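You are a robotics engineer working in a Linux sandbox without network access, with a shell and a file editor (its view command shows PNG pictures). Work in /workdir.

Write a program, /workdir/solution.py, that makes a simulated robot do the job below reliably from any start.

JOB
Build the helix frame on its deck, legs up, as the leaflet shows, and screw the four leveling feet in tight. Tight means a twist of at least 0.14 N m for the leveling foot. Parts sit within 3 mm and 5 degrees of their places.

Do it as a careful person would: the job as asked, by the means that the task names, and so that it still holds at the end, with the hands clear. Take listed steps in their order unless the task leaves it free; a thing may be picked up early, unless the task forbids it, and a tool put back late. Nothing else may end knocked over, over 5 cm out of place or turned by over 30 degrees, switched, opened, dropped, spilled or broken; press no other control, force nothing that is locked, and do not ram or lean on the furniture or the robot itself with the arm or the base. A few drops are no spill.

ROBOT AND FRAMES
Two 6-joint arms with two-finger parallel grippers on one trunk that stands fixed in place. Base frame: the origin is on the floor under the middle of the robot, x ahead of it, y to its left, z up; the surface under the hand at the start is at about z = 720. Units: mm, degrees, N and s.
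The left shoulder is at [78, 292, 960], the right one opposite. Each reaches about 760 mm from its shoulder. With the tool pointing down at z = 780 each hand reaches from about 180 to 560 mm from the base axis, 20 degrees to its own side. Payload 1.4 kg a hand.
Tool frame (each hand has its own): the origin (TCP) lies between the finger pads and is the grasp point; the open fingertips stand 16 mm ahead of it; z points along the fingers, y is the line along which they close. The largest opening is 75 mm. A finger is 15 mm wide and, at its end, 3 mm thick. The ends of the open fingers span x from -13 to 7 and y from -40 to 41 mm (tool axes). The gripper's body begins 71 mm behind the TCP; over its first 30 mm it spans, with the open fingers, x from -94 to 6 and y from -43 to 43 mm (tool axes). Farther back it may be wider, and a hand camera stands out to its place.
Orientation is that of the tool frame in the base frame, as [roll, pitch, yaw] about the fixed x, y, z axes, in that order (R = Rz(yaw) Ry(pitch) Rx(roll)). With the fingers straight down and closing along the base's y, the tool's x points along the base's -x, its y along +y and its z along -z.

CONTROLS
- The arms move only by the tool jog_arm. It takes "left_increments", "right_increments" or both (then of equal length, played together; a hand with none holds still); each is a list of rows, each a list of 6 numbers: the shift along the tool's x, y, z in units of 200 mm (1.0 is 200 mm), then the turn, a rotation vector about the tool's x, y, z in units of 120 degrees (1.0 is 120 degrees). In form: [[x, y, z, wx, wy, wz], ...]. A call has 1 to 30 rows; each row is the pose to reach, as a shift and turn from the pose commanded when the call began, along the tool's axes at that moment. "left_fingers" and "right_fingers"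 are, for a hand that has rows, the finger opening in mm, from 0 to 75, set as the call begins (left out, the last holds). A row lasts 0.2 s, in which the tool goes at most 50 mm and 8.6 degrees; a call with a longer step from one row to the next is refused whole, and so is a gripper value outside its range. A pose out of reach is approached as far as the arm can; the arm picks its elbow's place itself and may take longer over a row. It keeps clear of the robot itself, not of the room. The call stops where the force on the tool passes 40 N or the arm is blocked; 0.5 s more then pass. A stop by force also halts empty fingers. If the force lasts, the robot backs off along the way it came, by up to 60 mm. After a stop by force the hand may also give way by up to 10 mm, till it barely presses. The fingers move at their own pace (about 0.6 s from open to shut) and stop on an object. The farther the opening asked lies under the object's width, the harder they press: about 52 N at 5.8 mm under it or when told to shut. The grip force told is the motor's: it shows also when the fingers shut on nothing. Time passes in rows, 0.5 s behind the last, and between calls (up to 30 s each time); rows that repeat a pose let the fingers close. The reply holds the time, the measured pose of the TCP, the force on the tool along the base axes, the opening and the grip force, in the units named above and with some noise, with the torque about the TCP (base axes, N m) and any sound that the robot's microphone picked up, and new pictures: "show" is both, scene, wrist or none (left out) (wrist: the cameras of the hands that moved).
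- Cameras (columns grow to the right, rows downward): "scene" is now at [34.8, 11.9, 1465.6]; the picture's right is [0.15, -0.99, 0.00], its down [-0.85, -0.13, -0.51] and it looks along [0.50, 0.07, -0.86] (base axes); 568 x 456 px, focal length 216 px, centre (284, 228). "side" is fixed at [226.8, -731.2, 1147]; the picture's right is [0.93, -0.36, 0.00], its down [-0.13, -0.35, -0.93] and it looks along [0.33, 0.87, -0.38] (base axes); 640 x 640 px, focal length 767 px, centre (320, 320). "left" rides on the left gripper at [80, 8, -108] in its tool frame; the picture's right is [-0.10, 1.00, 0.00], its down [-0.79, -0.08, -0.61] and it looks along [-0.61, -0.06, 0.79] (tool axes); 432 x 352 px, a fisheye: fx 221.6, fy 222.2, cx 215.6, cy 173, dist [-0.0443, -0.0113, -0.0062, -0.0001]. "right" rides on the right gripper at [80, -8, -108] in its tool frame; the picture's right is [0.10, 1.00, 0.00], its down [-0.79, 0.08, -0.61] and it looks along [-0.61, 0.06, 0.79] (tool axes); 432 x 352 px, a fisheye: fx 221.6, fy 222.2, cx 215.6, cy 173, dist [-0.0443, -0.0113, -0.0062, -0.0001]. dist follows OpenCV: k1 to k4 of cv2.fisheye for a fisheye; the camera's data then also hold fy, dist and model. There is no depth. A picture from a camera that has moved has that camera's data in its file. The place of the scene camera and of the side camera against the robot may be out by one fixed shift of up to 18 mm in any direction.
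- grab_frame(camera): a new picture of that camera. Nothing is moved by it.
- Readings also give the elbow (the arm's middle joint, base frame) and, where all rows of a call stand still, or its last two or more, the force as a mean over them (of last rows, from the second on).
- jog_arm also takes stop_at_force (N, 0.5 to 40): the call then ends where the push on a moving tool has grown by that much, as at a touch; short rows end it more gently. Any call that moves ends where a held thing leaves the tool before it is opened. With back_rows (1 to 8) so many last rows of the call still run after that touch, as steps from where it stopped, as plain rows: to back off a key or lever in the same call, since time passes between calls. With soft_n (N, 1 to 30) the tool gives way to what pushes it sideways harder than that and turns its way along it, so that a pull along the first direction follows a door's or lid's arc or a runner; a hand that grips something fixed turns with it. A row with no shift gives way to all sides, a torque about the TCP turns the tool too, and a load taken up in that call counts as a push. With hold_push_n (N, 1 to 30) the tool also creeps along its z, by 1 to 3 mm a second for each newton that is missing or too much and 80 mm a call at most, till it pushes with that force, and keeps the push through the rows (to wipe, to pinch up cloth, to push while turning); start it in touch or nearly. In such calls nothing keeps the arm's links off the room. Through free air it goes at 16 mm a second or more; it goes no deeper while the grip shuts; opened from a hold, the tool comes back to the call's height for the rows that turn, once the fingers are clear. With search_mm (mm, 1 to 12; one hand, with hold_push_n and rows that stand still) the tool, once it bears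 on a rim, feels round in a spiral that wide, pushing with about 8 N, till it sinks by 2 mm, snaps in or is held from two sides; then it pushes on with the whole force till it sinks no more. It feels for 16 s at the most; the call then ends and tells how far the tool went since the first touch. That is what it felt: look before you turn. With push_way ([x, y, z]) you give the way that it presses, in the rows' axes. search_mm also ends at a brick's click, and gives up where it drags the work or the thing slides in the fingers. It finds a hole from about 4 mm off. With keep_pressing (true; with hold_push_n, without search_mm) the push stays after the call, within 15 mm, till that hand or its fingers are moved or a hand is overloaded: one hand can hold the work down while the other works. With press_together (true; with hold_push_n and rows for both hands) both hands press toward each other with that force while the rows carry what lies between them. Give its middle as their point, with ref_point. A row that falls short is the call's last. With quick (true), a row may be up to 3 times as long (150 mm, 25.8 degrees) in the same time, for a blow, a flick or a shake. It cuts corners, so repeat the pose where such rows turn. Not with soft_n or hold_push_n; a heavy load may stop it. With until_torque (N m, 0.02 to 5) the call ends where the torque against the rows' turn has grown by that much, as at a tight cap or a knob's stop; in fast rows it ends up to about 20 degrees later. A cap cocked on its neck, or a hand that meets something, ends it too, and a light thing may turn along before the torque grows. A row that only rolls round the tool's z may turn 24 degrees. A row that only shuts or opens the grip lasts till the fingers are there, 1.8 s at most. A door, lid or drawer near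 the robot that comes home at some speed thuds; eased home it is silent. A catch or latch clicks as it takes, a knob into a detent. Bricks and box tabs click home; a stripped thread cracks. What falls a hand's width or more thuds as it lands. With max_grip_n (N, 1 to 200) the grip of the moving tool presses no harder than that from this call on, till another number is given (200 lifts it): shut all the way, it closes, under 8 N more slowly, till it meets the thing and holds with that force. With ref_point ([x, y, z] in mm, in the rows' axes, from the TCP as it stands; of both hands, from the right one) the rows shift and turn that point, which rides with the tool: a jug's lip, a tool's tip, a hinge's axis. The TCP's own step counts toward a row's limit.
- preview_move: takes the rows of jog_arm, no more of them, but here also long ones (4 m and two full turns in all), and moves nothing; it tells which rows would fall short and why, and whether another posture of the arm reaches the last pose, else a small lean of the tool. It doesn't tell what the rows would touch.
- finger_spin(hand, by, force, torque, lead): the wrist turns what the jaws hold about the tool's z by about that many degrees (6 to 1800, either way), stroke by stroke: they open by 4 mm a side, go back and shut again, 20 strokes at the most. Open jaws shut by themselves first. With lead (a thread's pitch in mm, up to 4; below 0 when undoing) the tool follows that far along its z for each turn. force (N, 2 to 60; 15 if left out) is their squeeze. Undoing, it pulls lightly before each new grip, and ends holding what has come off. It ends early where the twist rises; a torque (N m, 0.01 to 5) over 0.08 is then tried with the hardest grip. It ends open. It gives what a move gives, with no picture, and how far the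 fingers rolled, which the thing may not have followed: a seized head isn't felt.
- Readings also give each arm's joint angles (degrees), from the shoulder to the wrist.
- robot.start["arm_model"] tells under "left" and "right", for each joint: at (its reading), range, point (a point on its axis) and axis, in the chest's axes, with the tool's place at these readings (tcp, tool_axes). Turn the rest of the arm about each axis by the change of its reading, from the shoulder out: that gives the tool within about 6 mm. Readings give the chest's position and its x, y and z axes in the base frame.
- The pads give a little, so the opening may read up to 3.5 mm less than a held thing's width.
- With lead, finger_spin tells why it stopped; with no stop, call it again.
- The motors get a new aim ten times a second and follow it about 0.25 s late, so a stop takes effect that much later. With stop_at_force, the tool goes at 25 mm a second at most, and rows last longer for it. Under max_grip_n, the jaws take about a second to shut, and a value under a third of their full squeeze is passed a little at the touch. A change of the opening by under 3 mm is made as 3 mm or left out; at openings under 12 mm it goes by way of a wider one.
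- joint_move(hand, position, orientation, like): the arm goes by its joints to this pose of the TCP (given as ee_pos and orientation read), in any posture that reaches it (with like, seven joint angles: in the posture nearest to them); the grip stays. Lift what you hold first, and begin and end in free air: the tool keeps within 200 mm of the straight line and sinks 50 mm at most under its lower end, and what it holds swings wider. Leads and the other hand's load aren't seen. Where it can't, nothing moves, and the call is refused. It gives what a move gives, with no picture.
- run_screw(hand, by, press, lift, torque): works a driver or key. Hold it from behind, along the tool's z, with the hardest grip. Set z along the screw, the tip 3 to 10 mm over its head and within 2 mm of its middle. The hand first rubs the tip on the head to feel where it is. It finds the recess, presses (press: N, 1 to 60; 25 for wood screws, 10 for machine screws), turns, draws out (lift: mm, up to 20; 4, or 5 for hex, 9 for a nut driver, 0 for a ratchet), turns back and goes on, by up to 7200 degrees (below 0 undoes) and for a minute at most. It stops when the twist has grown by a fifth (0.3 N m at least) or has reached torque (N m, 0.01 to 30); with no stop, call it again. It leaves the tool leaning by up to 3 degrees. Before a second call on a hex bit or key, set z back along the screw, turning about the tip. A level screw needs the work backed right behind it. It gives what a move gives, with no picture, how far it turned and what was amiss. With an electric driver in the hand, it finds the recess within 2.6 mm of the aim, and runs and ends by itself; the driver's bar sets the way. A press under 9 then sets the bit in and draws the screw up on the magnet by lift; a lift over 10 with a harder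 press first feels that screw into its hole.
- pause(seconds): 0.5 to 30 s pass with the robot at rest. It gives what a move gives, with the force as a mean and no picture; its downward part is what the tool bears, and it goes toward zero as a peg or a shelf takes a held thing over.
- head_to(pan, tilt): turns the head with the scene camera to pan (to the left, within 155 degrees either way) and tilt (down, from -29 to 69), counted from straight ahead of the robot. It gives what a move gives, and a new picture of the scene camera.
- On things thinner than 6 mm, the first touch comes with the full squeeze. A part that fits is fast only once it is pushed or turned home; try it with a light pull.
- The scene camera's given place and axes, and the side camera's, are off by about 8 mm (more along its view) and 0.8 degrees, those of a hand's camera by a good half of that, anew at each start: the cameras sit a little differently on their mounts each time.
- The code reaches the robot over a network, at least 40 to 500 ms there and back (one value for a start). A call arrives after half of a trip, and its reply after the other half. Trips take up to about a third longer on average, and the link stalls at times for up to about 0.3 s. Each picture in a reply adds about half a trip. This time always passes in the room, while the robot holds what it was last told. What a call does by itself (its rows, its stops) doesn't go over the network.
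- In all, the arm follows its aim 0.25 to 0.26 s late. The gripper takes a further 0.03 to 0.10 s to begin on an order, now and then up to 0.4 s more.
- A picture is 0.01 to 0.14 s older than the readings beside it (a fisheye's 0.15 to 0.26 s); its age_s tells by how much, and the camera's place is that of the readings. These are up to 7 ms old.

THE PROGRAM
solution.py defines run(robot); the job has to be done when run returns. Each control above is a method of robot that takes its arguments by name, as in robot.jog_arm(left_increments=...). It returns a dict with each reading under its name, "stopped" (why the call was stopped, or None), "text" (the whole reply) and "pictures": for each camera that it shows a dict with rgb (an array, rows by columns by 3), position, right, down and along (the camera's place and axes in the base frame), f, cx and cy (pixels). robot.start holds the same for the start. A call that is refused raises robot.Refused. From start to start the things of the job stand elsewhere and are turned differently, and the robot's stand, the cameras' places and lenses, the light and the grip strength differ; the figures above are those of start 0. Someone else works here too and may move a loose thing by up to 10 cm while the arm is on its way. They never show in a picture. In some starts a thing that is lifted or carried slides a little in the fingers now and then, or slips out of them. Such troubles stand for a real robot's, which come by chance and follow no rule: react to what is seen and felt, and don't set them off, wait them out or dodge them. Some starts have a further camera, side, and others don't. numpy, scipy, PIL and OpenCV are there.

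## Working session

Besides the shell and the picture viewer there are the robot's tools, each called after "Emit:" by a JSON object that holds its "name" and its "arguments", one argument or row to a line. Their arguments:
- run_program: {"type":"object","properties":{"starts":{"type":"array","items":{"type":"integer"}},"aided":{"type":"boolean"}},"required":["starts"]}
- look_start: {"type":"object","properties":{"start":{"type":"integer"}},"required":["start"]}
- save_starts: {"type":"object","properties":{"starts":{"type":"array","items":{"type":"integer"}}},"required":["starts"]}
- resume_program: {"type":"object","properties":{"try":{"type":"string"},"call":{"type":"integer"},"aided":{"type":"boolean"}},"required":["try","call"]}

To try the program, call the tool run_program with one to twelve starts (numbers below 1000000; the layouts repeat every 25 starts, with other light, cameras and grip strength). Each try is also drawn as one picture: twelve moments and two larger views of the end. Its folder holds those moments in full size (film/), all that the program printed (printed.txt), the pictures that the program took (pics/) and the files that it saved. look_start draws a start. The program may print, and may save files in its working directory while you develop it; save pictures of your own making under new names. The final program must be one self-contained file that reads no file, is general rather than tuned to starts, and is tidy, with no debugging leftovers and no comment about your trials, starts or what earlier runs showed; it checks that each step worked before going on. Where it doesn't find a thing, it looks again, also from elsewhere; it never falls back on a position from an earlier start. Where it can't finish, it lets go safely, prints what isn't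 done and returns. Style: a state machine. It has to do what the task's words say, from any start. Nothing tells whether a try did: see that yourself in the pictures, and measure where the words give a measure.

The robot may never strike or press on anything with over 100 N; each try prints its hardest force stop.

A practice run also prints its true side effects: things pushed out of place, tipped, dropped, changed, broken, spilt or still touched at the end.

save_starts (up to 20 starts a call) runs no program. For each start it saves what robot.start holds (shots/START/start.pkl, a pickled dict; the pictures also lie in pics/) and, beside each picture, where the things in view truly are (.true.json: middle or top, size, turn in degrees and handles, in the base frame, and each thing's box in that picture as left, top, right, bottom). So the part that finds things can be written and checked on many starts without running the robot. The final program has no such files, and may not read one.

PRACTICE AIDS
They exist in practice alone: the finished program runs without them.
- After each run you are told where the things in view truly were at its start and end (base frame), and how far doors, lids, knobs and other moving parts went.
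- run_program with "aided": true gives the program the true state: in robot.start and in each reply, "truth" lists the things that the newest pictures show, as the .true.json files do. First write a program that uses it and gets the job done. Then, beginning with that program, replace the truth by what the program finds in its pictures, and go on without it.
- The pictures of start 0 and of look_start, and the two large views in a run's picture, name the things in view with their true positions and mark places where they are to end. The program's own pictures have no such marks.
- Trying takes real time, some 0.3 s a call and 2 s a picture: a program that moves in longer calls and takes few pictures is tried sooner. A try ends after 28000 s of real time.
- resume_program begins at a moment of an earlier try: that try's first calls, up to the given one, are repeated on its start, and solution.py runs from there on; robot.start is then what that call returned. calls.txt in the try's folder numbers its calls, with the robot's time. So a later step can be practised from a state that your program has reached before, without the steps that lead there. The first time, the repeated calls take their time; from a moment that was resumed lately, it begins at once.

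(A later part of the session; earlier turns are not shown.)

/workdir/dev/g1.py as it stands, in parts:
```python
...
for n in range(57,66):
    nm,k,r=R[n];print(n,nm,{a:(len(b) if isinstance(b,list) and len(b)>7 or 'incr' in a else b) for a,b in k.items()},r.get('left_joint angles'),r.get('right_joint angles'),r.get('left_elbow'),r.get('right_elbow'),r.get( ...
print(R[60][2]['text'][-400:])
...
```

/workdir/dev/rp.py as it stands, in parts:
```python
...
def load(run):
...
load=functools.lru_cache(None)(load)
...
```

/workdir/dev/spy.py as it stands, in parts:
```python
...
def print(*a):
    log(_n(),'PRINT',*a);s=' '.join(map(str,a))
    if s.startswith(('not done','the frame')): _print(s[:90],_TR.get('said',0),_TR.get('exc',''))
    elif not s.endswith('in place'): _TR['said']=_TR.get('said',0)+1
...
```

View /workdir/runs/023_start170/film.png

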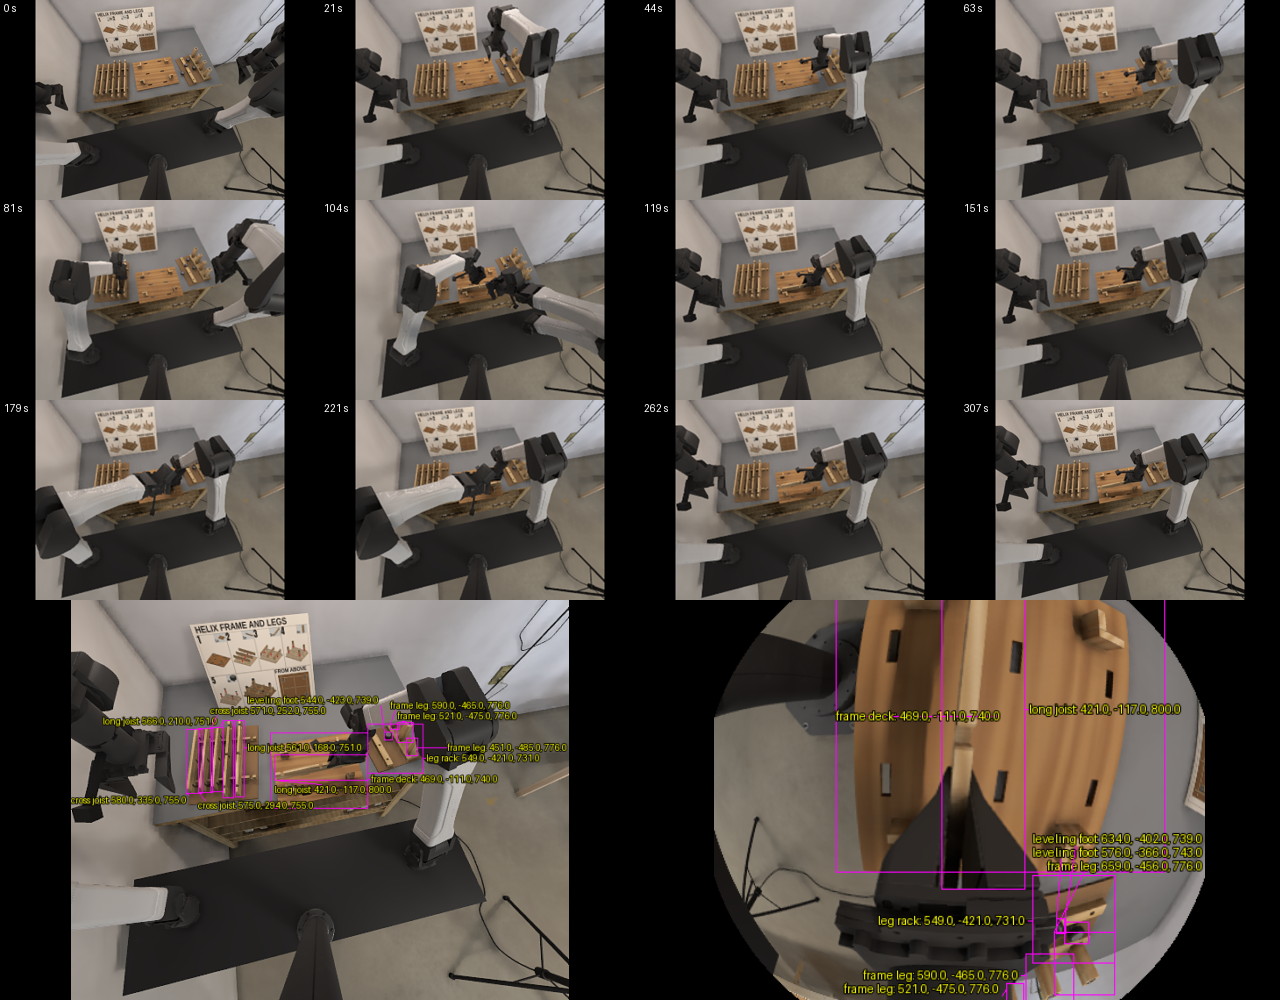

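```bash
cd /workdir/dev; cat > t1.py <<'E'
from rp import *
R,O=load('023_start170')
for n in [69,70,71,72,73,76,77,78,79,80,81,82,83,84,85,86]:
    name,k,r=R[n]
    print(n,name,{a:(len(v) if isinstance(v,list) else v) for a,v in k.items()},r['stopped'])
    print('    L',np.array(r['left_ee_pos']),np.array(r['left_orientation']),np.array(r['left_joint angles']))
    print('    R',np.array(r['right_ee_pos']),np.array(r['right_orientation']),np.array(r['right_joint angles']))
    print('    ',r['text'][:300].replace('\n',' | '))
E
python3 t1.py
```

```text
69 jog_arm {'right_increments': 30} None
    L [320.2 -73.8 926.4] [178.6  39.5 158.5] [ 61.4  21.4   0.   96.1  31.  115.3  33.2]
    R [ 422.7 -136.   764.3] [-179.   -20.8   91.2] [  9.8  41.3   0.  108.1  28.4  69.3  98.8]
     clock: 216.4 | left_ee_pos: [320.2, -73.8, 926.4] | left_orientation: [178.6, 39.5, 158.5] | left_contact_force: [0.3, 0.4, 1.9] | left_torque: [0.02, 0.04, -0.01] | left_opening: 74.7 | left_grasp_force: 0.1 | left_joint angles: [61.4, 21.4, 0.0, 96.1, 31.0, 115.3, 33.2] | left_elbow: [115.9, 198.1, 1205.9] | right_
70 jog_arm {'right_fingers': 22.5, 'right_increments': 3} None
    L [320.2 -73.7 926.2] [178.6  39.5 158.5] [ 61.4  21.4   0.   96.1  31.  115.3  33.2]
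    R [ 423.  -136.5  764.3] [-179.   -20.8   91.2] [  9.7  41.3   0.  108.1  28.4  69.3  98.8]
     clock: 217.8 | left_ee_pos: [320.2, -73.7, 926.2] | left_orientation: [178.6, 39.5, 158.5] | left_contact_force: [0.0, 0.0, 1.3] | left_mean force: [0.03, -0.43, 0.87] | left_torque: [0.02, 0.02, 0.0] | left_opening: 74.7 | left_grasp_force: 0.0 | left_joint angles: [61.4, 21.4, 0.0, 96.1, 31.0, 115.3, 33.2] | left_e
71 jog_arm {'right_increments': 12} None
    L [320.2 -73.5 925.9] [178.6  39.5 158.5] [ 61.4  21.5   0.   96.2  30.9 115.3  33.2]
    R [ 424.3 -136.1  830. ] [-179.4  -21.    91.6] [  9.8  32.3   0.  105.1  40.1  69.2  98.5]
     clock: 220.8 | left_ee_pos: [320.2, -73.5, 925.9] | left_orientation: [178.6, 39.5, 158.5] | left_contact_force: [-0.8, 0.7, 0.6] | left_torque: [0.05, 0.06, -0.02] | left_opening: 74.7 | left_grasp_force: 0.0 | left_joint angles: [61.4, 21.5, 0.0, 96.2, 30.9, 115.3, 33.2] | left_elbow: [115.9, 198.1, 1205.9] | right
72 jog_arm {'left_increments': 19} None
    L [281.4 302.6 982.1] [-180.    -0.8  178.2] [ -0.2  -0.8   0.  105.1  76.5  90.1  -2. ]
    R [ 424.3 -136.1  830.1] [-179.4  -21.    91.6] [  9.8  32.2   0.  105.1  40.1  69.2  98.5]
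     clock: 225.4 | left_ee_pos: [281.4, 302.6, 982.1] | left_orientation: [-180.0, -0.8, 178.2] | left_contact_force: [1.7, -0.6, -0.2] | left_mean force: [1.62, -0.19, 0.58] | left_torque: [0.05, -0.05, -0.01] | left_opening: 74.7 | left_grasp_force: 0.0 | left_joint angles: [-0.2, -0.8, 0.0, 105.1, 76.5, 90.1, -2.0] | 
73 jog_arm {'right_fingers': 28.0, 'show': 'wrist', 'right_increments': 3} None
    L [281.3 302.6 982. ] [-180.    -0.8  178.2] [ -0.2  -0.8   0.  105.1  76.5  90.1  -2. ]
    R [ 422.9 -136.7  830.1] [-178.9  -20.8   91.2] [  9.7  32.2   0.  105.1  40.6  69.3  98.6]
     clock: 226.7 | left_ee_pos: [281.3, 302.6, 982.0] | left_orientation: [-180.0, -0.8, 178.2] | left_contact_force: [1.6, -1.4, -0.3] | left_mean force: [1.47, -0.35, 0.61] | left_torque: [0.03, -0.02, 0.04] | left_opening: 74.7 | left_grasp_force: 0.2 | left_joint angles: [-0.2, -0.8, 0.0, 105.1, 76.5, 90.1, -2.0] | l
76 jog_arm {'right_increments': 14} None
    L [280.5 302.6 981.8] [-180.    -0.9  178.2] [ -0.3  -0.8   0.  105.2  76.6  90.   -2. ]
    R [ 420.5 -140.4  826.5] [-178.2  -19.8   90.8] [  9.6  32.4   0.  105.3  41.1  70.1  98.6]
     clock: 237.7 | left_ee_pos: [280.5, 302.6, 981.8] | left_orientation: [-180.0, -0.9, 178.2] | left_contact_force: [0.6, -0.5, 1.3] | left_torque: [0.04, -0.09, 0.0] | left_opening: 74.7 | left_grasp_force: 0.1 | left_joint angles: [-0.3, -0.8, 0.0, 105.2, 76.6, 90.0, -2.0] | left_elbow: [76.1, 300.0, 1223.8] | right_
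77 jog_arm {'show': 'wrist', 'right_increments': 3} None
    L [280.4 302.6 981.8] [-180.    -0.9  178.2] [ -0.3  -0.8   0.  105.2  76.6  90.   -2. ]
    R [ 420.7 -140.9  826.4] [-178.2  -19.8   90.8] [  9.5  32.4   0.  105.3  41.1  70.1  98.6]
     clock: 239.1 | left_ee_pos: [280.4, 302.6, 981.8] | left_orientation: [-180.0, -0.9, 178.2] | left_contact_force: [1.3, -0.1, -0.1] | left_mean force: [1.31, -0.11, 0.18] | left_torque: [0.05, 0.0, 0.04] | left_opening: 74.7 | left_grasp_force: 0.0 | left_joint angles: [-0.3, -0.8, 0.0, 105.2, 76.6, 90.0, -2.0] | lef
78 jog_arm {'left_fingers': 75.0, 'show': 'wrist', 'left_increments': 20} None
    L [313.1 -94.2 979.6] [177.1  38.1 172.3] [ 64.9  31.4   0.   67.5  60.8 123.   52. ]
    R [ 420.8 -140.8  826.5] [-178.2  -19.8   90.8] [  9.5  32.4   0.  105.3  41.1  70.1  98.6]
     clock: 243.1 | left_ee_pos: [313.1, -94.2, 979.6] | left_orientation: [177.1, 38.1, 172.3] | left_contact_force: [0.5, 0.5, -1.2] | left_torque: [0.02, 0.01, -0.01] | left_opening: 74.7 | left_grasp_force: 0.1 | left_joint angles: [64.9, 31.4, 0.0, 67.5, 60.8, 123.0, 52.0] | left_elbow: [126.8, 157.1, 1185.0] | left 
79 jog_arm {'right_increments': 10} None
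    L [313.1 -94.3 979.7] [177.1  38.1 172.3] [ 64.9  31.4   0.   67.4  60.8 123.   52. ]
    R [ 420.8 -140.9  826.6] [-178.2  -19.8   90.8] [  9.5  32.4   0.  105.3  41.1  70.1  98.6]
     clock: 244.0 | left_ee_pos: [313.1, -94.3, 979.7] | left_orientation: [177.1, 38.1, 172.3] | left_contact_force: [-0.6, 2.1, -0.8] | left_torque: [0.04, 0.05, 0.01] | left_opening: 74.7 | left_grasp_force: 0.0 | left_joint angles: [64.9, 31.4, 0.0, 67.4, 60.8, 123.0, 52.0] | left_elbow: [126.8, 157.1, 1185.0] | right
80 jog_arm {'left_increments': 15} None
    L [ 305.6  282.1 1035.5] [176.2   1.5 176.8] [ 6.2  3.9  0.  87.7 87.1 93.8  3.1]
    R [ 420.8 -140.7  826.6] [-178.2  -19.8   90.8] [  9.5  32.4   0.  105.2  41.1  70.1  98.6]
     clock: 247.0 | left_ee_pos: [305.6, 282.1, 1035.5] | left_orientation: [176.2, 1.5, 176.8] | left_contact_force: [2.0, -0.9, 1.4] | left_torque: [0.04, -0.05, 0.02] | left_opening: 74.7 | left_grasp_force: 0.1 | left_joint angles: [6.2, 3.9, 0.0, 87.7, 87.1, 93.8, 3.1] | left_elbow: [98.0, 296.1, 1223.3] | left hand 
81 jog_arm {'right_increments': 11} None
    L [ 305.7  282.6 1035.7] [176.2   1.5 176.9] [ 6.1  3.9  0.  87.7 87.1 93.9  3. ]
    R [ 419.1 -140.6  824.9] [-178.3  -19.5   90.9] [  9.7  32.3   0.  105.9  40.6  70.5  98.8]
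     clock: 249.9 | left_ee_pos: [305.7, 282.6, 1035.7] | left_orientation: [176.2, 1.5, 176.9] | left_contact_force: [1.6, -0.1, 0.7] | left_torque: [0.04, -0.05, 0.0] | left_opening: 74.7 | left_grasp_force: 0.1 | left_joint angles: [6.1, 3.9, 0.0, 87.7, 87.1, 93.9, 3.0] | left_elbow: [98.0, 296.1, 1223.3] | right_ee_po
82 jog_arm {'left_increments': 3} None
    L [ 305.6  282.6 1035.7] [176.2   1.5 176.9] [ 6.1  3.9  0.  87.7 87.1 93.9  3. ]
    R [ 419.1 -140.6  825. ] [-178.3  -19.5   90.9] [  9.7  32.3   0.  105.8  40.6  70.5  98.7]
     clock: 251.1 | left_ee_pos: [305.6, 282.6, 1035.7] | left_orientation: [176.2, 1.5, 176.9] | left_contact_force: [1.8, 0.4, 1.7] | left_mean force: [1.44, -0.43, 0.98] | left_torque: [0.02, 0.0, 0.02] | left_opening: 74.7 | left_grasp_force: 0.1 | left_joint angles: [6.1, 3.9, 0.0, 87.7, 87.1, 93.9, 3.0] | left_elbow
83 jog_arm {'right_increments': 11} None
    L [ 305.5  282.6 1035.6] [176.2   1.4 176.9] [ 6.1  3.9  0.  87.7 87.1 93.9  3. ]
    R [ 418.4 -140.3  823.6] [-178.1  -19.2   90.7] [  9.9  32.4   0.  105.9  40.5  70.8  99.1]
     clock: 254.0 | left_ee_pos: [305.5, 282.6, 1035.6] | left_orientation: [176.2, 1.4, 176.9] | left_contact_force: [1.5, -0.8, 1.5] | left_torque: [0.04, -0.04, 0.01] | left_opening: 74.7 | left_grasp_force: 0.1 | left_joint angles: [6.1, 3.9, 0.0, 87.7, 87.1, 93.9, 3.0] | left_elbow: [98.0, 296.1, 1223.3] | right_ee_p
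84 jog_arm {'left_increments': 3} None
    L [ 305.4  282.6 1035.6] [176.2   1.4 176.9] [ 6.1  3.9  0.  87.7 87.1 93.9  3. ]
    R [ 418.5 -140.3  823.6] [-178.1  -19.2   90.7] [  9.9  32.4   0.  105.9  40.5  70.8  99.1]
     clock: 255.3 | left_ee_pos: [305.4, 282.6, 1035.6] | left_orientation: [176.2, 1.4, 176.9] | left_contact_force: [1.4, -0.6, 0.7] | left_mean force: [1.23, -0.39, 0.78] | left_torque: [0.04, -0.04, 0.05] | left_opening: 74.7 | left_grasp_force: 0.1 | left_joint angles: [6.1, 3.9, 0.0, 87.7, 87.1, 93.9, 3.0] | left_el
85 jog_arm {'right_increments': 11} None
    L [ 305.3  282.6 1035.5] [176.2   1.4 176.9] [ 6.1  3.9  0.  87.8 87.1 93.9  3. ]
    R [ 419.3 -140.2  823.7] [-178.5  -18.7   90.6] [ 10.1  32.1   0.  106.1  40.2  71.3  99.5]
     clock: 258.1 | left_ee_pos: [305.3, 282.6, 1035.5] | left_orientation: [176.2, 1.4, 176.9] | left_contact_force: [2.0, -0.8, 0.6] | left_torque: [0.04, -0.05, 0.02] | left_opening: 74.7 | left_grasp_force: 0.0 | left_joint angles: [6.1, 3.9, 0.0, 87.8, 87.1, 93.9, 3.0] | left_elbow: [98.0, 296.1, 1223.3] | right_ee_p
86 jog_arm {'left_increments': 3} None
    L [ 305.2  282.6 1035.5] [176.2   1.4 176.9] [ 6.1  3.9  0.  87.8 87.1 93.9  3. ]
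    R [ 419.7 -140.4  823.9] [-178.5  -18.8   90.6] [ 10.   32.1   0.  106.1  40.2  71.3  99.4]
     clock: 259.4 | left_ee_pos: [305.2, 282.6, 1035.5] | left_orientation: [176.2, 1.4, 176.9] | left_contact_force: [1.2, -0.7, 1.2] | left_mean force: [0.99, -0.57, 0.64] | left_torque: [0.04, 0.01, -0.01] | left_opening: 74.7 | left_grasp_force: 0.0 | left_joint angles: [6.1, 3.9, 0.0, 87.8, 87.1, 93.9, 3.0] | left_el
```

```bash
cd /workdir/dev; cat src/40_kin.py; sed -n 1,175p src/50_world.py
```

```text
# ---------------------------------------------------------------- arm kinematics

JOINTS = [0, 1, 3, 4, 5, 6]  # of the seven readings, those that belong to real joints


class Chain:
    """Kinematics of one arm: a turning base, three hinges in one plane and a two-axis wrist."""

    def __init__(self, model, chest):
        self.at = np.array(model["at"])[JOINTS]
        self.axes = np.array([unit(model["axis"][i]) for i in JOINTS])
        self.points = np.array(model["point"])[JOINTS] + chest
        self.limits = np.array(model["range"])[JOINTS]
        self.home = rigid(square_up(np.array(model["tool_axes"]).T), np.array(model["tcp"]) + chest)
        self.sign = round(self.axes[0, 2])
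        tool, points, _ = self.links([0, 0, 90, 0, 90, 0])
        self.base = np.array([*points[0, :2], points[1, 2]])
        self.shoulder = points[1, 0] - points[0, 0]
        self.upper = points[2, 2] - points[1, 2]
        fore = points[3] - points[2]
        self.fore, self.crook = norm(fore), math.degrees(math.atan2(fore[2], fore[0]))
        self.wrist = points[4, 0] - points[3, 0]
        self.straight = np.array([0, 0, self.crook, 90 - self.crook, 90, 0])
        self.centre = carry(inv(tool), [points[4, 0], points[3, 1], points[3, 2]])

    def links(self, angles):
        """The tool's pose, and a point and the axis of each joint."""
        pose, points, axes = np.eye(4), [], []
        for point, axis, angle in zip(self.points, self.axes, np.asarray(angles) - self.at):
            points.append(carry(pose, point))
            axes.append(pose[:3, :3] @ axis)
            matrix = rot(axis * angle)
            pose = pose @ rigid(matrix, point - matrix @ point)
        return pose @ self.home, np.array(points), np.array(axes)

    def pose(self, angles):
        return self.links(angles)[0]

    def poses(self, postures):
        poses = np.eye(4)
        for point, axis, angles in zip(self.points, self.axes, (postures - self.at).T):
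            steps = np.tile(np.eye(4), (len(angles), 1, 1))
            steps[:, :3, :3] = Rotation.from_rotvec(np.radians(np.outer(angles, axis))).as_matrix()
            steps[:, :3, 3] = point - steps[:, :3, :3] @ point
            poses = poses @ steps
        return poses @ self.home

    def jacobian(self, angles):
        tool, points, axes = self.links(angles)
        return np.vstack([np.radians(np.cross(axes, tool[:3, 3] - points)).T, axes.T])

    def sharpen(self, angles, pose):
        """The coarsely rounded joint readings, refined by the tool's pose as read."""
        jacobian = self.jacobian(angles)
        return angles + np.linalg.solve(jacobian.T @ jacobian + np.eye(6), jacobian.T @ gap(self.pose(angles), pose))

    def weight(self, angles):
        """Roughly the torque, in N m, that the arm's own weight puts on each joint."""
        tool, points, axes = self.links(angles)
        centres = np.array([points[0], (points[1] + points[2]) / 2, (points[2] + points[3]) / 2,
                            (points[3] + points[4]) / 2, points[5], carry(tool, (-44, 0, -85))])
        mass = np.triu(np.tile([0, 1.5, 1.0, 0.45, 0.4, 0.6], (6, 1)))
        lever = mass @ centres - mass.sum(1)[:, None] * points
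        return 9.81e-3 * (lever[:, 0] * axes[:, 1] - lever[:, 1] * axes[:, 0])

    def solve(self, poses):
        """Joint angles for tool poses, and the length of arm that is left to stretch."""
        x, y, z = np.moveaxis(poses[..., :3, :3] @ self.centre + poses[..., :3, 3] - self.base, -1, 0)
        swing = np.arctan2(y, x)
        c, s = np.cos(swing)[..., None], np.sin(swing)[..., None]
        ahead, aside = c * poses[..., 0, :3] + s * poses[..., 1, :3], c * poses[..., 1, :3] - s * poses[..., 0, :3]
        dip = np.arctan2(-poses[..., 2, 2], ahead[..., 2])
        side = np.arcsin(np.clip(aside[..., 2], -1, 1))
        roll = np.arctan2(aside[..., 0], aside[..., 1])
        out = np.hypot(x, y) - self.shoulder - self.wrist * np.cos(dip)
        up = z + self.wrist * np.sin(dip)
        stretch = np.hypot(out, up)
        cosine = (stretch ** 2 - self.upper ** 2 - self.fore ** 2) / (2 * self.upper * self.fore)
        bend = np.arccos(np.clip(cosine, -1, 1))
        lean = np.arctan2(out, up) - np.arctan2(self.fore * np.sin(bend), self.upper + self.fore * np.cos(bend))
        angles = np.stack([self.sign * swing, lean, bend, dip - lean - bend, -self.sign * side, self.sign * roll], -1)
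        return np.degrees(angles) + self.straight, self.upper + self.fore - stretch

    def bones(self, angles):
        """Where the shoulder, the elbow, the next hinge, the wrist and its motor are in each of these postures."""
        angles = np.radians(angles - self.straight)
        slopes = (angles[..., 1:4].cumsum(-1)[..., [0, 1, 2, 2]] + (0, 0, math.pi / 2, 0))[..., None]
        ahead = np.cos(angles[..., :1, None]) * EX + self.sign * np.sin(angles[..., :1, None]) * EY
        steps = (np.sin(slopes) * ahead + np.cos(slopes) * EZ) * [[self.upper], [self.fore], [self.wrist], [45]]
        return self.base + np.concatenate([self.shoulder * ahead, steps], -2).cumsum(-2)

    def room(self, angles, spare):
        """How far, roughly in degrees, a posture is from limits and awkward ones (below 0: out of reach)."""
        ends = np.minimum(angles - self.limits[:, 0], self.limits[:, 1] - angles).min(-1)
        return np.minimum(np.minimum(ends, spare / 2), 72 - abs(angles[..., 4] - 90))
# ---------------------------------------------------------------- what is known about the scene

HANDS = ("left", "right")
BASES = ("deck", "joist rack", "leg rack")
SAG = np.array([0, 0.08, 0.05, 0.7, 0.3, 0.3])  # degrees that each joint yields per N m, unseen by its motor
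TRUNK = (130, 840)  # front and top of the robot's own plate, from which the arms keep their distance
PLAY = np.array([0.9, 0.9, 0.9, 0.25, 0.25, 0.25])  # error of the tool's pose that is new at each place
DOUBTS = {
    **{(hand, key): sigma for hand in HANDS for key, sigma in (
        ("zero", [1.0, 1.2, 1.2, 2.4, 1.8, 1.8]), ("sag", [0, 0.08, 0.15, 0.3, 0.3, 0.3]), ("base", [10, 6, 4]),
        ("mount", [1.5, 1.5, 1.5, 0.3, 0.3, 0.3]), ("play", PLAY))},
    "scene": [8, 8, 8, 0.6, 0.6, 0.6],
    **{base: [0, 0, 0] for base in BASES},
}


def other(hand):
    return HANDS[hand == "left"]


class Item:
    """A shape with its pose in a parent frame: the deck, a rack or a hand."""

    def __init__(self, kind, shape, parent, pose, lost=False):
        self.kind, self.shape, self.parent, self.pose = kind, shape, parent, pose
        self.seat = self.target = None  # the seat on the deck that it stands in, and the one that it is meant for
        self.like = np.eye(4)  # which of its like turns it has in the seat
        self.width = 0.0  # the opening at which the fingers took it
        self.turned = 0.0  # how far it has been screwed in
        self.shunned = 0.0  # for each grasp, how much speaks against trying it again
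        self.failures = collections.Counter()  # how often, in this grasp, it failed to be seated or handed over
        self.searches = 0  # how often it has been searched for since it got lost
        self.sure, self.done, self.lost, self.astray = True, False, lost, lost


class World:
    """A Kalman filter over the arms' errors, the cameras' mounts and the places of deck and racks."""

    def __init__(self, start):
        ends = np.cumsum([len(sigma) for sigma in DOUBTS.values()])
        self.slots = {key: slice(end - len(sigma), end) for (key, sigma), end in zip(DOUBTS.items(), ends)}
        self.mean = np.zeros(ends[-1])
        self.cov = np.diag(np.concatenate(list(DOUBTS.values())) ** 2)
        self.chains = {hand: Chain(start["arm_model"][hand], np.array(start["chest position"])) for hand in HANDS}
        self.angles, self.openings, self.items, self.stops = {}, {}, [], 0
        self.read(start)
        self.mounts = {hand: inv(self.chains[hand].pose(self.angles[hand])) @ View(start["pictures"][hand]).given
                       for hand in HANDS}
        self.scene_camera = View(start["pictures"]["scene"]).given

    def read(self, reply):
        self.stops += bool(reply.get("stopped"))
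        for hand in HANDS:
            angles = self.chains[hand].sharpen(np.array(reply[hand + "_joint angles"])[JOINTS],
                                               rigid(from_euler(reply[hand + "_orientation"]), reply[hand + "_ee_pos"]))
            kept = math.exp(-norm(angles - self.angles.get(hand, angles)) / 15)
            at = self.slots[hand, "play"]
            self.mean[at] *= kept
            self.cov[at] *= kept
            self.cov[:, at] *= kept
            self.cov[at, at] += np.diag(PLAY ** 2 * (1.03 - kept ** 2))
            self.angles[hand], self.openings[hand] = angles, reply[hand + "_opening"]

    def place(self, base, pose, sigma=(10, 10, 2)):
        at = self.slots[base]
        self.mean[at] = pose[0, 3], pose[1, 3], yaw_of(pose)
        self.cov[at] = self.cov[:, at] = 0
        self.loosen(base, sigma)

    def loosen(self, base, sigma):
        self.cov[self.slots[base], self.slots[base]] += np.diag(np.square(sigma, dtype=float))

    def _bent(self, hand, angles, state):
        sag = (SAG + state[self.slots[hand, "sag"]]) * self.chains[hand].weight(angles)
        return state[self.slots[hand, "zero"]] + sag

    def _offset(self, hand, state):
        return state[self.slots[hand, "play"]] + np.r_[state[self.slots[hand, "base"]], 0, 0, 0]

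    def tool(self, hand, angles=None, state=None):
        """The true pose of the tool at these readings."""
        angles = self.angles[hand] if angles is None else angles
        state = self.mean if state is None else state
        return nudge(self.chains[hand].pose(angles + self._bent(hand, angles, state)), self._offset(hand, state))

    def tools(self, hand, path):
        """Nearly the true poses of the tool along a path of readings."""
        bent = np.linspace(*(self._bent(hand, angles, self.mean) for angles in path[[0, -1]]), len(path))
        return shift(*self._offset(hand, self.mean)[:3]) @ self.chains[hand].poses(path + bent)

    def joints(self, hand):
        return self.chains[hand].links(self.angles[hand])[1] + self.mean[self.slots[hand, "base"]]

    def held(self, hand):
        return next((item for item in self.items if item.parent == hand), None)

    def parts(self, name):
        return [item for item in self.items if item.kind == name]

    def free_seats(self, name):
        parts = self.parts(name)
        return [seat for seat in range(len(parts)) if not any(part.done and part.seat == seat for part in parts)]

    def _solved(self, hand, poses):
        offset, poses = self._offset(hand, self.mean), np.array(poses)
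        poses[..., :3, :3] = rot(-offset[3:]) @ poses[..., :3, :3]
        poses[..., :3, 3] -= offset[:3]
        return self.chains[hand].solve(poses)

    def readings(self, hand, pose):
        """The joint readings at which the tool truly has this pose."""
        angles = self._solved(hand, pose)[0]
        return angles - self._bent(hand, angles, self.mean)

    def room(self, hand, poses):
        """How easily the arm reaches each of these poses (below 0: not at all)."""
        angles, spare = self._solved(hand, poses)
        angles = angles - self.mean[self.slots[hand, "zero"]]
        hull = carry_all(np.asarray(poses), HAND_CORNERS)[..., ::2] - self.mean[self.slots[hand, "base"]][::2]
        off_trunk = np.linalg.norm(np.maximum(hull - TRUNK, 0), axis=-1).min(-1)
        chain = self.chains[hand]
        return np.min([chain.room(angles, spare), angles[..., 2] - chain.crook - 12, off_trunk - 44], 0)

    def spare(self, hand, poses):
        """The length of arm that is left to stretch at each of these poses."""
        return self._solved(hand, poses)[1]

    def balls(self, hand, poses):
        """Middles and radii of balls that cover the arm, the hand and what it holds, at each of these tool poses."""
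        held = self.held(hand)
        finger = FINGER_BALLS + (0, (held.width if held else 75) / 2, 0, 0)
        load = [(*point, 10) for point in carry(held.pose, held.shape.skin[::4])] if held else []
        balls = np.vstack([HAND_BALLS, finger, finger * (1, -1, 1, 1), *load])
        bones = self.chains[hand].bones(self._solved(hand, poses)[0]) + self.mean[self.slots[hand, "base"]]
        middles = np.concatenate([LIMB_BALLS @ bones, carry_all(poses, balls[:, :3])], -2)
        return middles, np.r_[[LIMB_RADIUS] * len(LIMB_BALLS), balls[:, 3]]

    def gaps(self, hand, poses, rivals):
        """The gap between each ball of this arm and each of the other, whose tool is at rivals."""
        (own, radii), (others, other_radii) = self.balls(hand, poses), self.balls(other(hand), rivals)
        return np.linalg.norm(own[..., None, :] - others[..., None, :, :], axis=-1) - radii[:, None] - other_radii

    def frame(self, name, state=None):
        state = self.mean if state is None else state
        if name in HANDS:
            return self.tool(name, state=state)
        if name in BASES:
            x, y, yaw = state[self.slots[name]]
            return planar(x, y, TABLE, yaw)
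        if name == "scene camera":
            return nudge(self.scene_camera, state[self.slots["scene"]])
        if name == "table":
            return shift(z=TABLE)
        hand = name.split()[0]
        return self.tool(hand, state=state) @ nudge(self.mounts[hand], state[self.slots[hand, "mount"]])

    def pose(self, item):
        return self.frame(item.parent) @ item.pose

    def attach(self, item, parent):
        item.pose, item.parent = inv(self.frame(parent)) @ self.pose(item), parent

    def view(self, reply, camera):
        view = View(reply["pictures"][camera])
        view.camera = camera
        if camera == "scene":
            self.scene_camera = view.given
        view.pose = self.frame(camera + " camera")
        for hand in HANDS:
            if hand == camera:
                mask_hand(view, self.tool(hand), self.openings[hand])
            else:
                mask_arm(view, self.joints(hand), self.tool(hand), self.openings[hand])
        return view
```

```bash
cd /workdir/dev; cat > t1.py <<'E'
from rp import *
R,O=load('023_start170')
for n in [78,79,80]:
    name,k,r=R[n]
    print(n,r['text'])
    print([x for x in r if x not in ('text','pictures')])
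E
python3 t1.py; cat spy.py | head -120; cat mock.py
```

```text
78 clock: 243.1
left_ee_pos: [313.1, -94.2, 979.6]
left_orientation: [177.1, 38.1, 172.3]
left_contact_force: [0.5, 0.5, -1.2]
left_torque: [0.02, 0.01, -0.01]
left_opening: 74.7
left_grasp_force: 0.1
left_joint angles: [64.9, 31.4, 0.0, 67.5, 60.8, 123.0, 52.0]
left_elbow: [126.8, 157.1, 1185.0]
left hand out of reach, approached as far as the arm can: row 16 (row 16: the arm would meet the other arm; short by 4.0 mm and 0.0 degrees)
right_ee_pos: [420.8, -140.8, 826.5]
right_orientation: [-178.2, -19.8, 90.8]
right_contact_force: [-0.1, -0.7, -0.9]
right_torque: [0.0, 0.02, 0.02]
right_opening: 8.5
right_grasp_force: 53.1
right_joint angles: [9.5, 32.4, 0.0, 105.3, 41.1, 70.1, 98.6]
right_elbow: [219.2, -273.0, 1183.1]
left joints allow a turn about the tool's z of: [0.0, -60.0]
chest position: [0.1, -0.1, 959.9]
chest axes: [[1.0, 0.0, 0.0], [0.0, 1.0, 0.0], [0.0, 0.0, 1.0]]
head pan, tilt: [-11.7, 66.7]
['stopped', 'clock', 'left_ee_pos', 'left_orientation', 'left_contact_force', 'left_torque', 'left_opening', 'left_grasp_force', 'left_joint angles', 'left_elbow', 'left hand out of reach, approached as far as the arm can', 'right_ee_pos', 'right_orientation', 'right_contact_force', 'right_torque', 'right_opening', 'right_grasp_force', 'right_joint angles', 'right_elbow', "left joints allow a turn about the tool's z of", 'chest position', 'chest axes', 'head pan, tilt', 'truth']
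79 clock: 244.0
left_ee_pos: [313.1, -94.3, 979.7]
left_orientation: [177.1, 38.1, 172.3]
left_contact_force: [-0.6, 2.1, -0.8]
left_torque: [0.04, 0.05, 0.01]
left_opening: 74.7
left_grasp_force: 0.0
left_joint angles: [64.9, 31.4, 0.0, 67.4, 60.8, 123.0, 52.0]
left_elbow: [126.8, 157.1, 1185.0]
right_ee_pos: [420.8, -140.9, 826.6]
right_orientation: [-178.2, -19.8, 90.8]
right_contact_force: [0.3, 0.2, -0.3]
right_torque: [0.02, -0.01, 0.0]
right_opening: 8.5
right_grasp_force: 53.1
right_joint angles: [9.5, 32.4, 0.0, 105.3, 41.1, 70.1, 98.6]
right_elbow: [219.2, -273.0, 1183.1]
right hand out of reach, approached as far as the arm can: row 1 (row 1: the arm would meet the other arm; short by 4.0 mm and 2.0 degrees)
right joints allow a turn about the tool's z of: [10.0, 0.0]
chest position: [0.1, -0.1, 959.9]
chest axes: [[1.0, 0.0, 0.0], [0.0, 1.0, 0.0], [0.0, 0.0, 1.0]]
head pan, tilt: [-11.7, 66.7]
['stopped', 'clock', 'left_ee_pos', 'left_orientation', 'left_contact_force', 'left_torque', 'left_opening', 'left_grasp_force', 'left_joint angles', 'left_elbow', 'right_ee_pos', 'right_orientation', 'right_contact_force', 'right_torque', 'right_opening', 'right_grasp_force', 'right_joint angles', 'right_elbow', 'right hand out of reach, approached as far as the arm can', "right joints allow a turn about the tool's z of", 'chest position', 'chest axes', 'head pan, tilt', 'truth']
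80 clock: 247.0
left_ee_pos: [305.6, 282.1, 1035.5]
left_orientation: [176.2, 1.5, 176.8]
left_contact_force: [2.0, -0.9, 1.4]
left_torque: [0.04, -0.05, 0.02]
left_opening: 74.7
left_grasp_force: 0.1
left_joint angles: [6.2, 3.9, 0.0, 87.7, 87.1, 93.8, 3.1]
left_elbow: [98.0, 296.1, 1223.3]
left hand out of reach, approached as far as the arm can: row 12 (row 12: joint 4 at its end (1 is at the shoulder); short by 7.0 mm and 1.0 degrees)
right_ee_pos: [420.8, -140.7, 826.6]
right_orientation: [-178.2, -19.8, 90.8]
right_contact_force: [0.3, 0.8, -1.2]
right_torque: [-0.01, 0.01, -0.01]
right_opening: 8.5
right_grasp_force: 53.1
right_joint angles: [9.5, 32.4, 0.0, 105.2, 41.1, 70.1, 98.6]
right_elbow: [219.2, -273.0, 1183.1]
left joints allow a turn about the tool's z of: [110.0, -110.0]
chest position: [0.1, -0.1, 959.9]
chest axes: [[1.0, 0.0, 0.0], [0.0, 1.0, 0.0], [0.0, 0.0, 1.0]]
head pan, tilt: [-11.7, 66.7]
['stopped', 'clock', 'left_ee_pos', 'left_orientation', 'left_contact_force', 'left_torque', 'left_opening', 'left_grasp_force', 'left_joint angles', 'left_elbow', 'left hand out of reach, approached as far as the arm can', 'right_ee_pos', 'right_orientation', 'right_contact_force', 'right_torque', 'right_opening', 'right_grasp_force', 'right_joint angles', 'right_elbow', "left joints allow a turn about the tool's z of", 'chest position', 'chest axes', 'head pan, tilt', 'truth']
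# dev only: logging wrappers
import sys as _sys, traceback as _tb
_J=[None]
def _n(): return getattr(_J[0].robot,'n',0)
def _f(a): return '['+' '.join(f'{v:.1f}' for v in np.ravel(a))+']'
_NAMES={'long joist':'long joist','cross joist':'cross joist','leg':'frame leg','foot':'leveling foot'}
_MID={'long joist':-23.5,'cross joist':-20,'leg':-50,'foot':-6}
_TR={}
def _truth(part):
    """error of the estimate against the truth, relative to the deck"""
    tr=_TR.get('last');dk=_TR.get('deck')
    if not tr or not dk or part.kind not in _NAMES: return ''
    W=_J[0].world;D=planar(*dk['centre'][:2],720,dk['yaw']);E=W.frame('deck')
    if abs(wrap(yaw_of(D)-yaw_of(E)))>90: D=D@turn(z=180)
    P=D@inv(E)@W.pose(part);c=carry(P,(0,0,_MID[part.kind]))
    ts=[t for t in tr if t['name']==_NAMES[part.kind]]
    if not ts: return 'T none'
    t=min(ts,key=lambda t:norm(c-t['centre']))
    return f"T est-true {_f(c-t['centre'])} z{t['centre'][2]:.0f} tilt {t['tilt']}/{np.degrees(np.arccos(np.clip(P[2,2],-1,1))):.0f}"
class Recorder2(Recorder):
    def __getattr__(self,name):
        c=Recorder.__getattr__(self,name)
        def call(**k):
            r=c(**k)
            if r.get('truth') and r.get('pictures'):
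                _TR['last']=r['truth']
                for t in r['truth']:
                    if t['name']=='frame deck': _TR['deck']=t
            for p in (r.get('pictures') or {}).values(): p['call']=self.n
            if 'clock' in r: _TR['clock']=r['clock']
            extra=[l for l in r.get('text','').split('\n') if l and not l.startswith(('left','right','clock','chest','head','stops so far'))]
            if name!='grab_frame' and (extra or r.get('stopped')): log(self.n,'  !',name,r.get('stopped'),str(extra)[:300])
            return r
        return call
def _wrap_state(name):
    o=getattr(Job,name)
    def f(self):
        r=self.route;x=''
        if name in('take','carry_on') and r: x=f'{r.part.kind} {r.hand} seat {r.seat} stop {r.stop} passed {r.passed} score {r.score:.1f}'+(f' grasp {r.grasp} w{KINDS[r.part.kind].widths[r.grasp]} {_f(KINDS[r.part.kind].grasps[r.grasp][:3,2:].T)} axis {_f(self.world.pose(r.part)[:3,2])}' if name=='take' else '')
        log(_n(),f"== {name} t={_TR.get('clock',0):.0f} cpu={_tm.process_time():.0f} tries={self.tries}",x)
        try: return o(self)
        except Setback: raise
        except Exception as e:
            log(_n(),'EXC',_tb.format_exc());_TR['exc']=_TR.get('exc',0)+1;raise
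    f.__name__=name;setattr(Job,name,f)
for _s in 'survey turn_head take_stock search study draw_deck choose take carry_on lay_down hand_over bring seat let_go screw tighten recover give_up finish'.split(): _wrap_state(_s)
_oo=World.measure;_oa=World.accept
_OBS=None if globals().get('OFFLINE') else open('obs.stream','wb')
_ov=World.view
def _view(self,reply,camera):
    v=_ov(self,reply,camera);v.call=reply['pictures'][camera].get('call',0);return v
World.view=_view
def _measure(self,views,free=None,wide=False):
    if _OBS:
        _pk.dump(dict(n=_n(),mean=self.mean,cov=self.cov.astype(np.float32),angles=self.angles,openings=self.openings,wide=wide,items=[(i.kind,i.parent,i.pose,i.seat,i.lost) for i in self.items],astray=[i.astray for i in self.items],edge=_J[0].planner.edge,
            views=[(v.camera,v.call) for v in views],free={self.items.index(i):s for i,s in (free or {}).items()},scene=self.scene_camera),_OBS);_OBS.flush()
    f=_oo(self,views,free,wide);f.free=free;f.wide=wide;f.prev=_TR.get('prev');_TR['prev']=(_n(),[round(f.amount[i]) for i in free or {}]);return f
def _accept(self,f):
    views,free=f.views,f.free
    h=views[0].camera;b=inv(self.frame('deck'))@self.frame(h+' camera');old={i:i.pose for i in free or {}}
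    _oa(self,f)
    log(_n(),'look',h[0],'+'*(len(views)-1),'W'*f.wide,'ok' if f.sound else 'UNSOUND','%.2f/%d'%f.support(view=0),'inn',_f(gap(b,inv(self.frame('deck'))@self.frame(h+' camera'))),
        *[f'| {i.kind} {f.share[i]:.2f}/{f.amount[i]:.0f} d{_f(gap(np.eye(4),inv(old[i])@i.pose))} {_truth(i)}' for i in free or {}],*([f'vs {_TR["prev"][1]}' if not f.wide else f'vs {f.prev[1]}'] if free and _TR['prev'][0]==_n() and (f.prev or [0])[0]==_n() or free and not f.wide and _TR['prev'][1]!=[round(f.amount[i]) for i in free] else []))
    return f
World.measure=_measure;World.accept=_accept
_om=Job.move
def _move(self,foot,pose):
    b=self.world.pose(foot);_om(self,foot,pose);log(_n(),'  moved',foot.kind,_f(gap(b,self.world.pose(foot))),_truth(foot))
Job.move=_move
_of=fit_known_foot
def fit_known_foot(*a):
    p,s=_of(*a);log('    fit_known',len(a[0]),a[2:],'%.2f'%s,'' if p is None else _f(p[:3,2:].T));return p,s
_off=find_feet
def find_feet(*a):
    r=_off(*a);log('    find_feet',len(a[0]),_f(a[2]),a[3],*['%.2f%s'%(s,_f(p[:3,3])) for p,s in r[:7]]);return r
_ofw=fit_wood
def fit_wood(*a):
    p,s,e=_ofw(*a);log('    fit_wood','%.2f %.0f'%(s,e),_f(gap(a[3],p)),_f(p[:3].T));return p,s,e
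_oex=Job.examine
def _examine(self,part,pose,*a):
    r=_oex(self,part,pose,*a);log(_n(),'  examine',part.kind,r,_f(pose[:3,3]));return r
Job.examine=_examine
_omt=Planner.meeting
def _meeting(self,part,stop):
    T,g=_omt(self,part,stop);log(_n(),'  meeting',None if T is None else (_f(T[:3,2:].T),g,KINDS[part.kind].widths[g],_f((T@part.pose@KINDS[part.kind].grasps[g])[:3,2])));return T,g
Planner.meeting=_meeting
_omi=Job.misfit;_LM=[None]
def _misfit(self,part,seat):
    m=_omi(self,part,seat)
    if _LM[0]!=(_n(),_f(m)):
        _LM[0]=(_n(),_f(m));log(_n(),'  misfit',_f(m),'F',_f(self.arms[part.parent].reply[part.parent+'_contact_force']) if part.parent in HANDS else '')
    return m
Job.misfit=_misfit
_oc=Job.clasp
def _clasp(self,hand,grasp):
    part=self.part;e=gap(self.world.pose(part)@KINDS[part.kind].grasps[grasp],self.arms[hand].tool);ok=_oc(self,hand,grasp);log(_n(),'  clasp',ok,self.arms[hand].opening,'err',_f(e));return ok
Job.clasp=_clasp
_ot=Arm.torque;_LT=[None]
def _torque(self,point):
    t=_ot(self,point)
    if _LT[0]!=_n(): _LT[0]=_n();log(_n(),'  torque %.2f'%t,int(_J[0].part.turned),'lag6 %.1f'%(self.aim-self.angles)[5],'F',_f(self.reply[self.hand+'_contact_force']),self.opening)
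    return t
Arm.torque=_torque
_ost=Planner.stroke
def _stroke(self,foot):
    r=_ost(self,foot);log('  stroke',r[0],r[1],r[2][:1],r[2][-1:]);return r
Planner.stroke=_stroke
_op=Planner.pull
def _pull(self):
    r=_op(self);log('  pull',self.edge,_f(self.world.frame('deck')[:2,3]),'%.1f'%yaw_of(self.world.frame('deck')),_f(r));return r
Planner.pull=_pull
_print=print
def print(*a):
    log(_n(),'PRINT',*a);s=' '.join(map(str,a))
    if s.startswith(('not done','the frame')): _print(s[:90],_TR.get('said',0),_TR.get('exc',''))
    elif not s.endswith('in place'): _TR['said']=_TR.get('said',0)+1
_ol=locate
def locate(view,base,items):
    r=_ol(view,base,items);log('  locate',base,'%.2f'%r[1]);return r
_oi=Job.__init__
"""kinematic mock: perfect arms and perfect sight; checks row limits and collisions.  python3 mock.py LAYOUTS"""
from devlib import *
import devlib,time,types,traceback,t15
G=devlib.__dict__
class Mock:
    class Refused(Exception): pass
    def __init__(s,n):
        s.start=pickle.load(open(f'/workdir/shots/{n}/start.pkl','rb'));s.layout=n
        s.ch={h:Chain(s.start['arm_model'][h],np.array(s.start['chest position'])) for h in HANDS}
        s.q={h:np.array(s.start[h+'_joint angles'])[JOINTS] for h in HANDS};s.op={h:75. for h in HANDS}
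        s.P={h:s.ch[h].pose(s.q[h]) for h in HANDS};s.t=0;s.n=0;s.turned=0;s.tq=0;s.state='';s.hits={};s.pics=0;s.cpu=collections.Counter()
    def reply(s,show=None):
        r={'stopped':None,'text':'','clock':s.t,'pictures':{}};s.n+=1;s.t+=.8
        for h in HANDS:
            P=s.P[h];r.update({h+'_ee_pos':P[:3,3],h+'_orientation':to_euler(P[:3,:3]),h+'_joint angles':np.insert(s.q[h],2,0),h+'_opening':s.op[h],h+'_torque':[0,0,s.tq],h+'_contact_force':np.zeros(3),h+'_grasp_force':0})
        return r
    def check(s,h,qs):
        W=s.job.world
        if not s.job.planner.fences: return
        part=s.job.part
        R=s.job.planner.relief([part])
        for q in qs:
            T=W.tool(h,q);pts=carry(T,hand_points(s.op[h]));a=R.above(pts,-2).min()
            if a<-1 and s.state!='draw_deck' and (s.caller=='travel' or s.state not in('seat','let_go') and a<-12): s.hits[s.state+' hand']=min(s.hits.get(s.state+' hand',0),round(a))
            held=W.held(h)
            if held and s.caller=='travel':
                a=R.above(carry(T@held.pose,held.shape.skin),-2).min()
                if a<3: s.hits[s.state+' part']=min(s.hits.get(s.state+' part',9),round(a))
            o=other(h);d=cKDTree(carry(W.tool(o,s.q[o]),hand_points(s.op[o]))).query(pts)[0].min()
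            if d<15 and s.caller=='travel': s.hits[s.state+' arms']=min(s.hits.get(s.state+' arms',99),round(d))
    def joint_move(s,hand,position,orientation,like):
        s.q[hand]=np.array(like)[JOINTS];s.P[hand]=s.ch[hand].pose(s.q[hand]);s.t+=1;return s.reply()
    def grab_frame(s,camera): s.pics+=1;return s.reply()
    def head_to(s,**k): return s.reply()
    def pause(s,seconds): s.t+=seconds;return s.reply()
    def jog_arm(s,quick=False,show=None,**k):
        f=sys._getframe(2);s.caller=f.f_code.co_name;s.pics+=bool(show)
        for h in HANDS:
            rows=k.get(h+'_increments')
            if rows is None: continue
            assert 1<=len(rows)<=30
            P0=s.P[h];last=P0;qs=[]
            if h+'_fingers' in k:
                o=k[h+'_fingers'];assert 0<=o<=75,o
                if o==0:
                    part=s.job.part
                    if s.state=='draw_deck': o=9
                    else:
                        kind=KINDS[part.kind];T=inv(s.job.world.pose(part))@s.job.world.tool(h)
                        o=(kind.widths[np.linalg.norm(kind.grasps-T,axis=(1,2)).argmin()] or 28)-1
                s.op[h]=o
            for r in rows:
                P=P0@rigid(rot(np.array(r[3:])*120),np.array(r[:3])*200);g=gap(last,P);m=3 if quick else 1
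                assert norm(g[:3])<=50*m and norm(g[3:])<=8.6*m,g
                if s.state in('screw','spin','tighten') and s.op[h]<35: s.turned-=g[5]
                last=P;q,sp=s.ch[h].solve(P);qs.append(q);s.t+=.2
                if sp<0 or (q<s.ch[h].limits[:,0]).any() or (q>s.ch[h].limits[:,1]).any(): s.hits[s.state+' limit']=s.hits.get(s.state+' limit',0)+1;os.environ.get('V') and sys.stdout.write(f'{s.n} lim {h} {q} {sp:.0f} {P[:3,3]}\n')
            before=dict(s.hits);s.hits={};s.check(h,qs[::2])
            if s.hits and os.environ.get('V') and 'spin hand' not in s.hits: sys.stdout.write(f"{s.n} {h} {s.hits} {[sys._getframe(k).f_code.co_name for k in (2,3,4,5)]} from {P0[:3,3]} z{P0[:3,2]} to {last[:3,3]} z{last[:3,2]} other {s.P[other(h)][:3,3]} z{s.P[other(h)][:3,2]}\n")
            s.hits={**before,**s.hits};s.q[h]=qs[-1];s.P[h]=last
            s.tq=.6 if s.state in('screw','spin','tighten') and s.turned>1440 and s.op[h]<35 else 0
        return s.reply()
class FakeView:
    def __init__(s,camera,pose): s.camera,s.pose,s.open=camera,pose,None
    def pixels(s,p):
        q=carry(inv(s.pose),p);return q[...,:2]/np.maximum(q[...,2:],1)
    def clear(s,px,m=None): return (abs(px[...,0])<1.1)&(px[...,1]>-.9)&(px[...,1]<.1)
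def patch():
    def view(self,reply,camera): return FakeView(camera,self.frame(camera+' camera'))
    def measure(self,views,free=None,wide=False):
        return types.SimpleNamespace(sound=True,views=views,share=collections.defaultdict(lambda:1.),amount=collections.defaultdict(lambda:300.))
    World.fit_mount=lambda s,v:True;World.view=view;World.measure=measure;World.accept=lambda s,f:f
    def locate(view,base,items,*a):
        W=M[0].job.world
        if M[0].n>20: return W.frame(base),1.
        return dict(zip(BASES,t15.truth_frames(M[0].layout)))[base],1.
    G['locate']=locate;G['table_edge']=lambda v,d:t15.EDGE[M[0].layout]
    G['find_feet']=lambda *a:[(p,1.) for p in t15.true_feet(M[0].layout)]
    def lying(v,r,c,sp):
        P=M[0].job.world.pose(M[0].job.part);t=np.degrees(np.arccos(P[2,2].clip(-1,1)))
        t=STABLE_TILTS[abs(STABLE_TILTS-t).argmin()];P=aligned(P,unit(P[:3,2]*(1,1,0)+1e-6*EX)*np.sin(np.radians(t))+EZ*np.cos(np.radians(t)))
        P[:3,3]=resting(r)(P[None,:3,3],P[None,:3,2])[0][0]
        return P,1.
    G['fit_lying_foot']=lying
    G['fit_known_foot']=lambda v,p,*r:(p,1.)
    G['find_wood']=lambda w,part,*a:[(w.pose(part),1.)]
    G['fit_wood']=lambda w,part,v,p,s:(p,1.,1.)
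    for name in 'survey take_stock draw_deck choose take hand_over bring seat let_go screw spin tighten finish lay_down study search recover'.split():
        def wrapit(o,name):
            def f(self):
                M[0].state=name
                if name=='screw': M[0].turned=0
                r=self.route
                if name=='take': M[0].txt+=f" {r.part.kind[0] if r.part.kind!='leg' else 'g'}{r.hand[0].upper()}{'d' if r.stop is None else 'p' if r.passed else 'r' if r.stop!=r.seat else ''}{r.score:.0f}"
                if name in('hand_over','lay_down'): M[0].txt+=name[0].upper()
                if name=='seat' and len(self.eyes)<2: M[0].txt+='!'
                t=time.process_time()
                try: return o(self)
                except Setback: raise
                except Exception: M[0].txt+=traceback.format_exc()[-700:];raise KeyboardInterrupt
                finally: M[0].cpu[name]+=time.process_time()-t
            return f
        setattr(Job,name,wrapit(getattr(Job,name),name))
M=[None]
if __name__=='__main__':
    patch()
    for n in map(int,sys.argv[1:]):
        m=M[0]=Mock(n);m.txt='';said=[];G['print']=lambda *a:said.append(' '.join(map(str,a)))
        t=time.process_time();m.job=Job(m)
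        try: m.job.run()
        except KeyboardInterrupt: pass
        sys.stdout.write(f"{n} t={m.t:.0f} calls={m.n} pics={m.pics} cpu={time.process_time()-t:.0f}{m.txt} {m.hits} {[(k,round(v)) for k,v in m.cpu.most_common(3)]} {[x for x in said if not x.endswith(('in place','anew')) and not x.startswith(BASES) and 'is built' not in x][:4]}\n");sys.stdout.flush()
```

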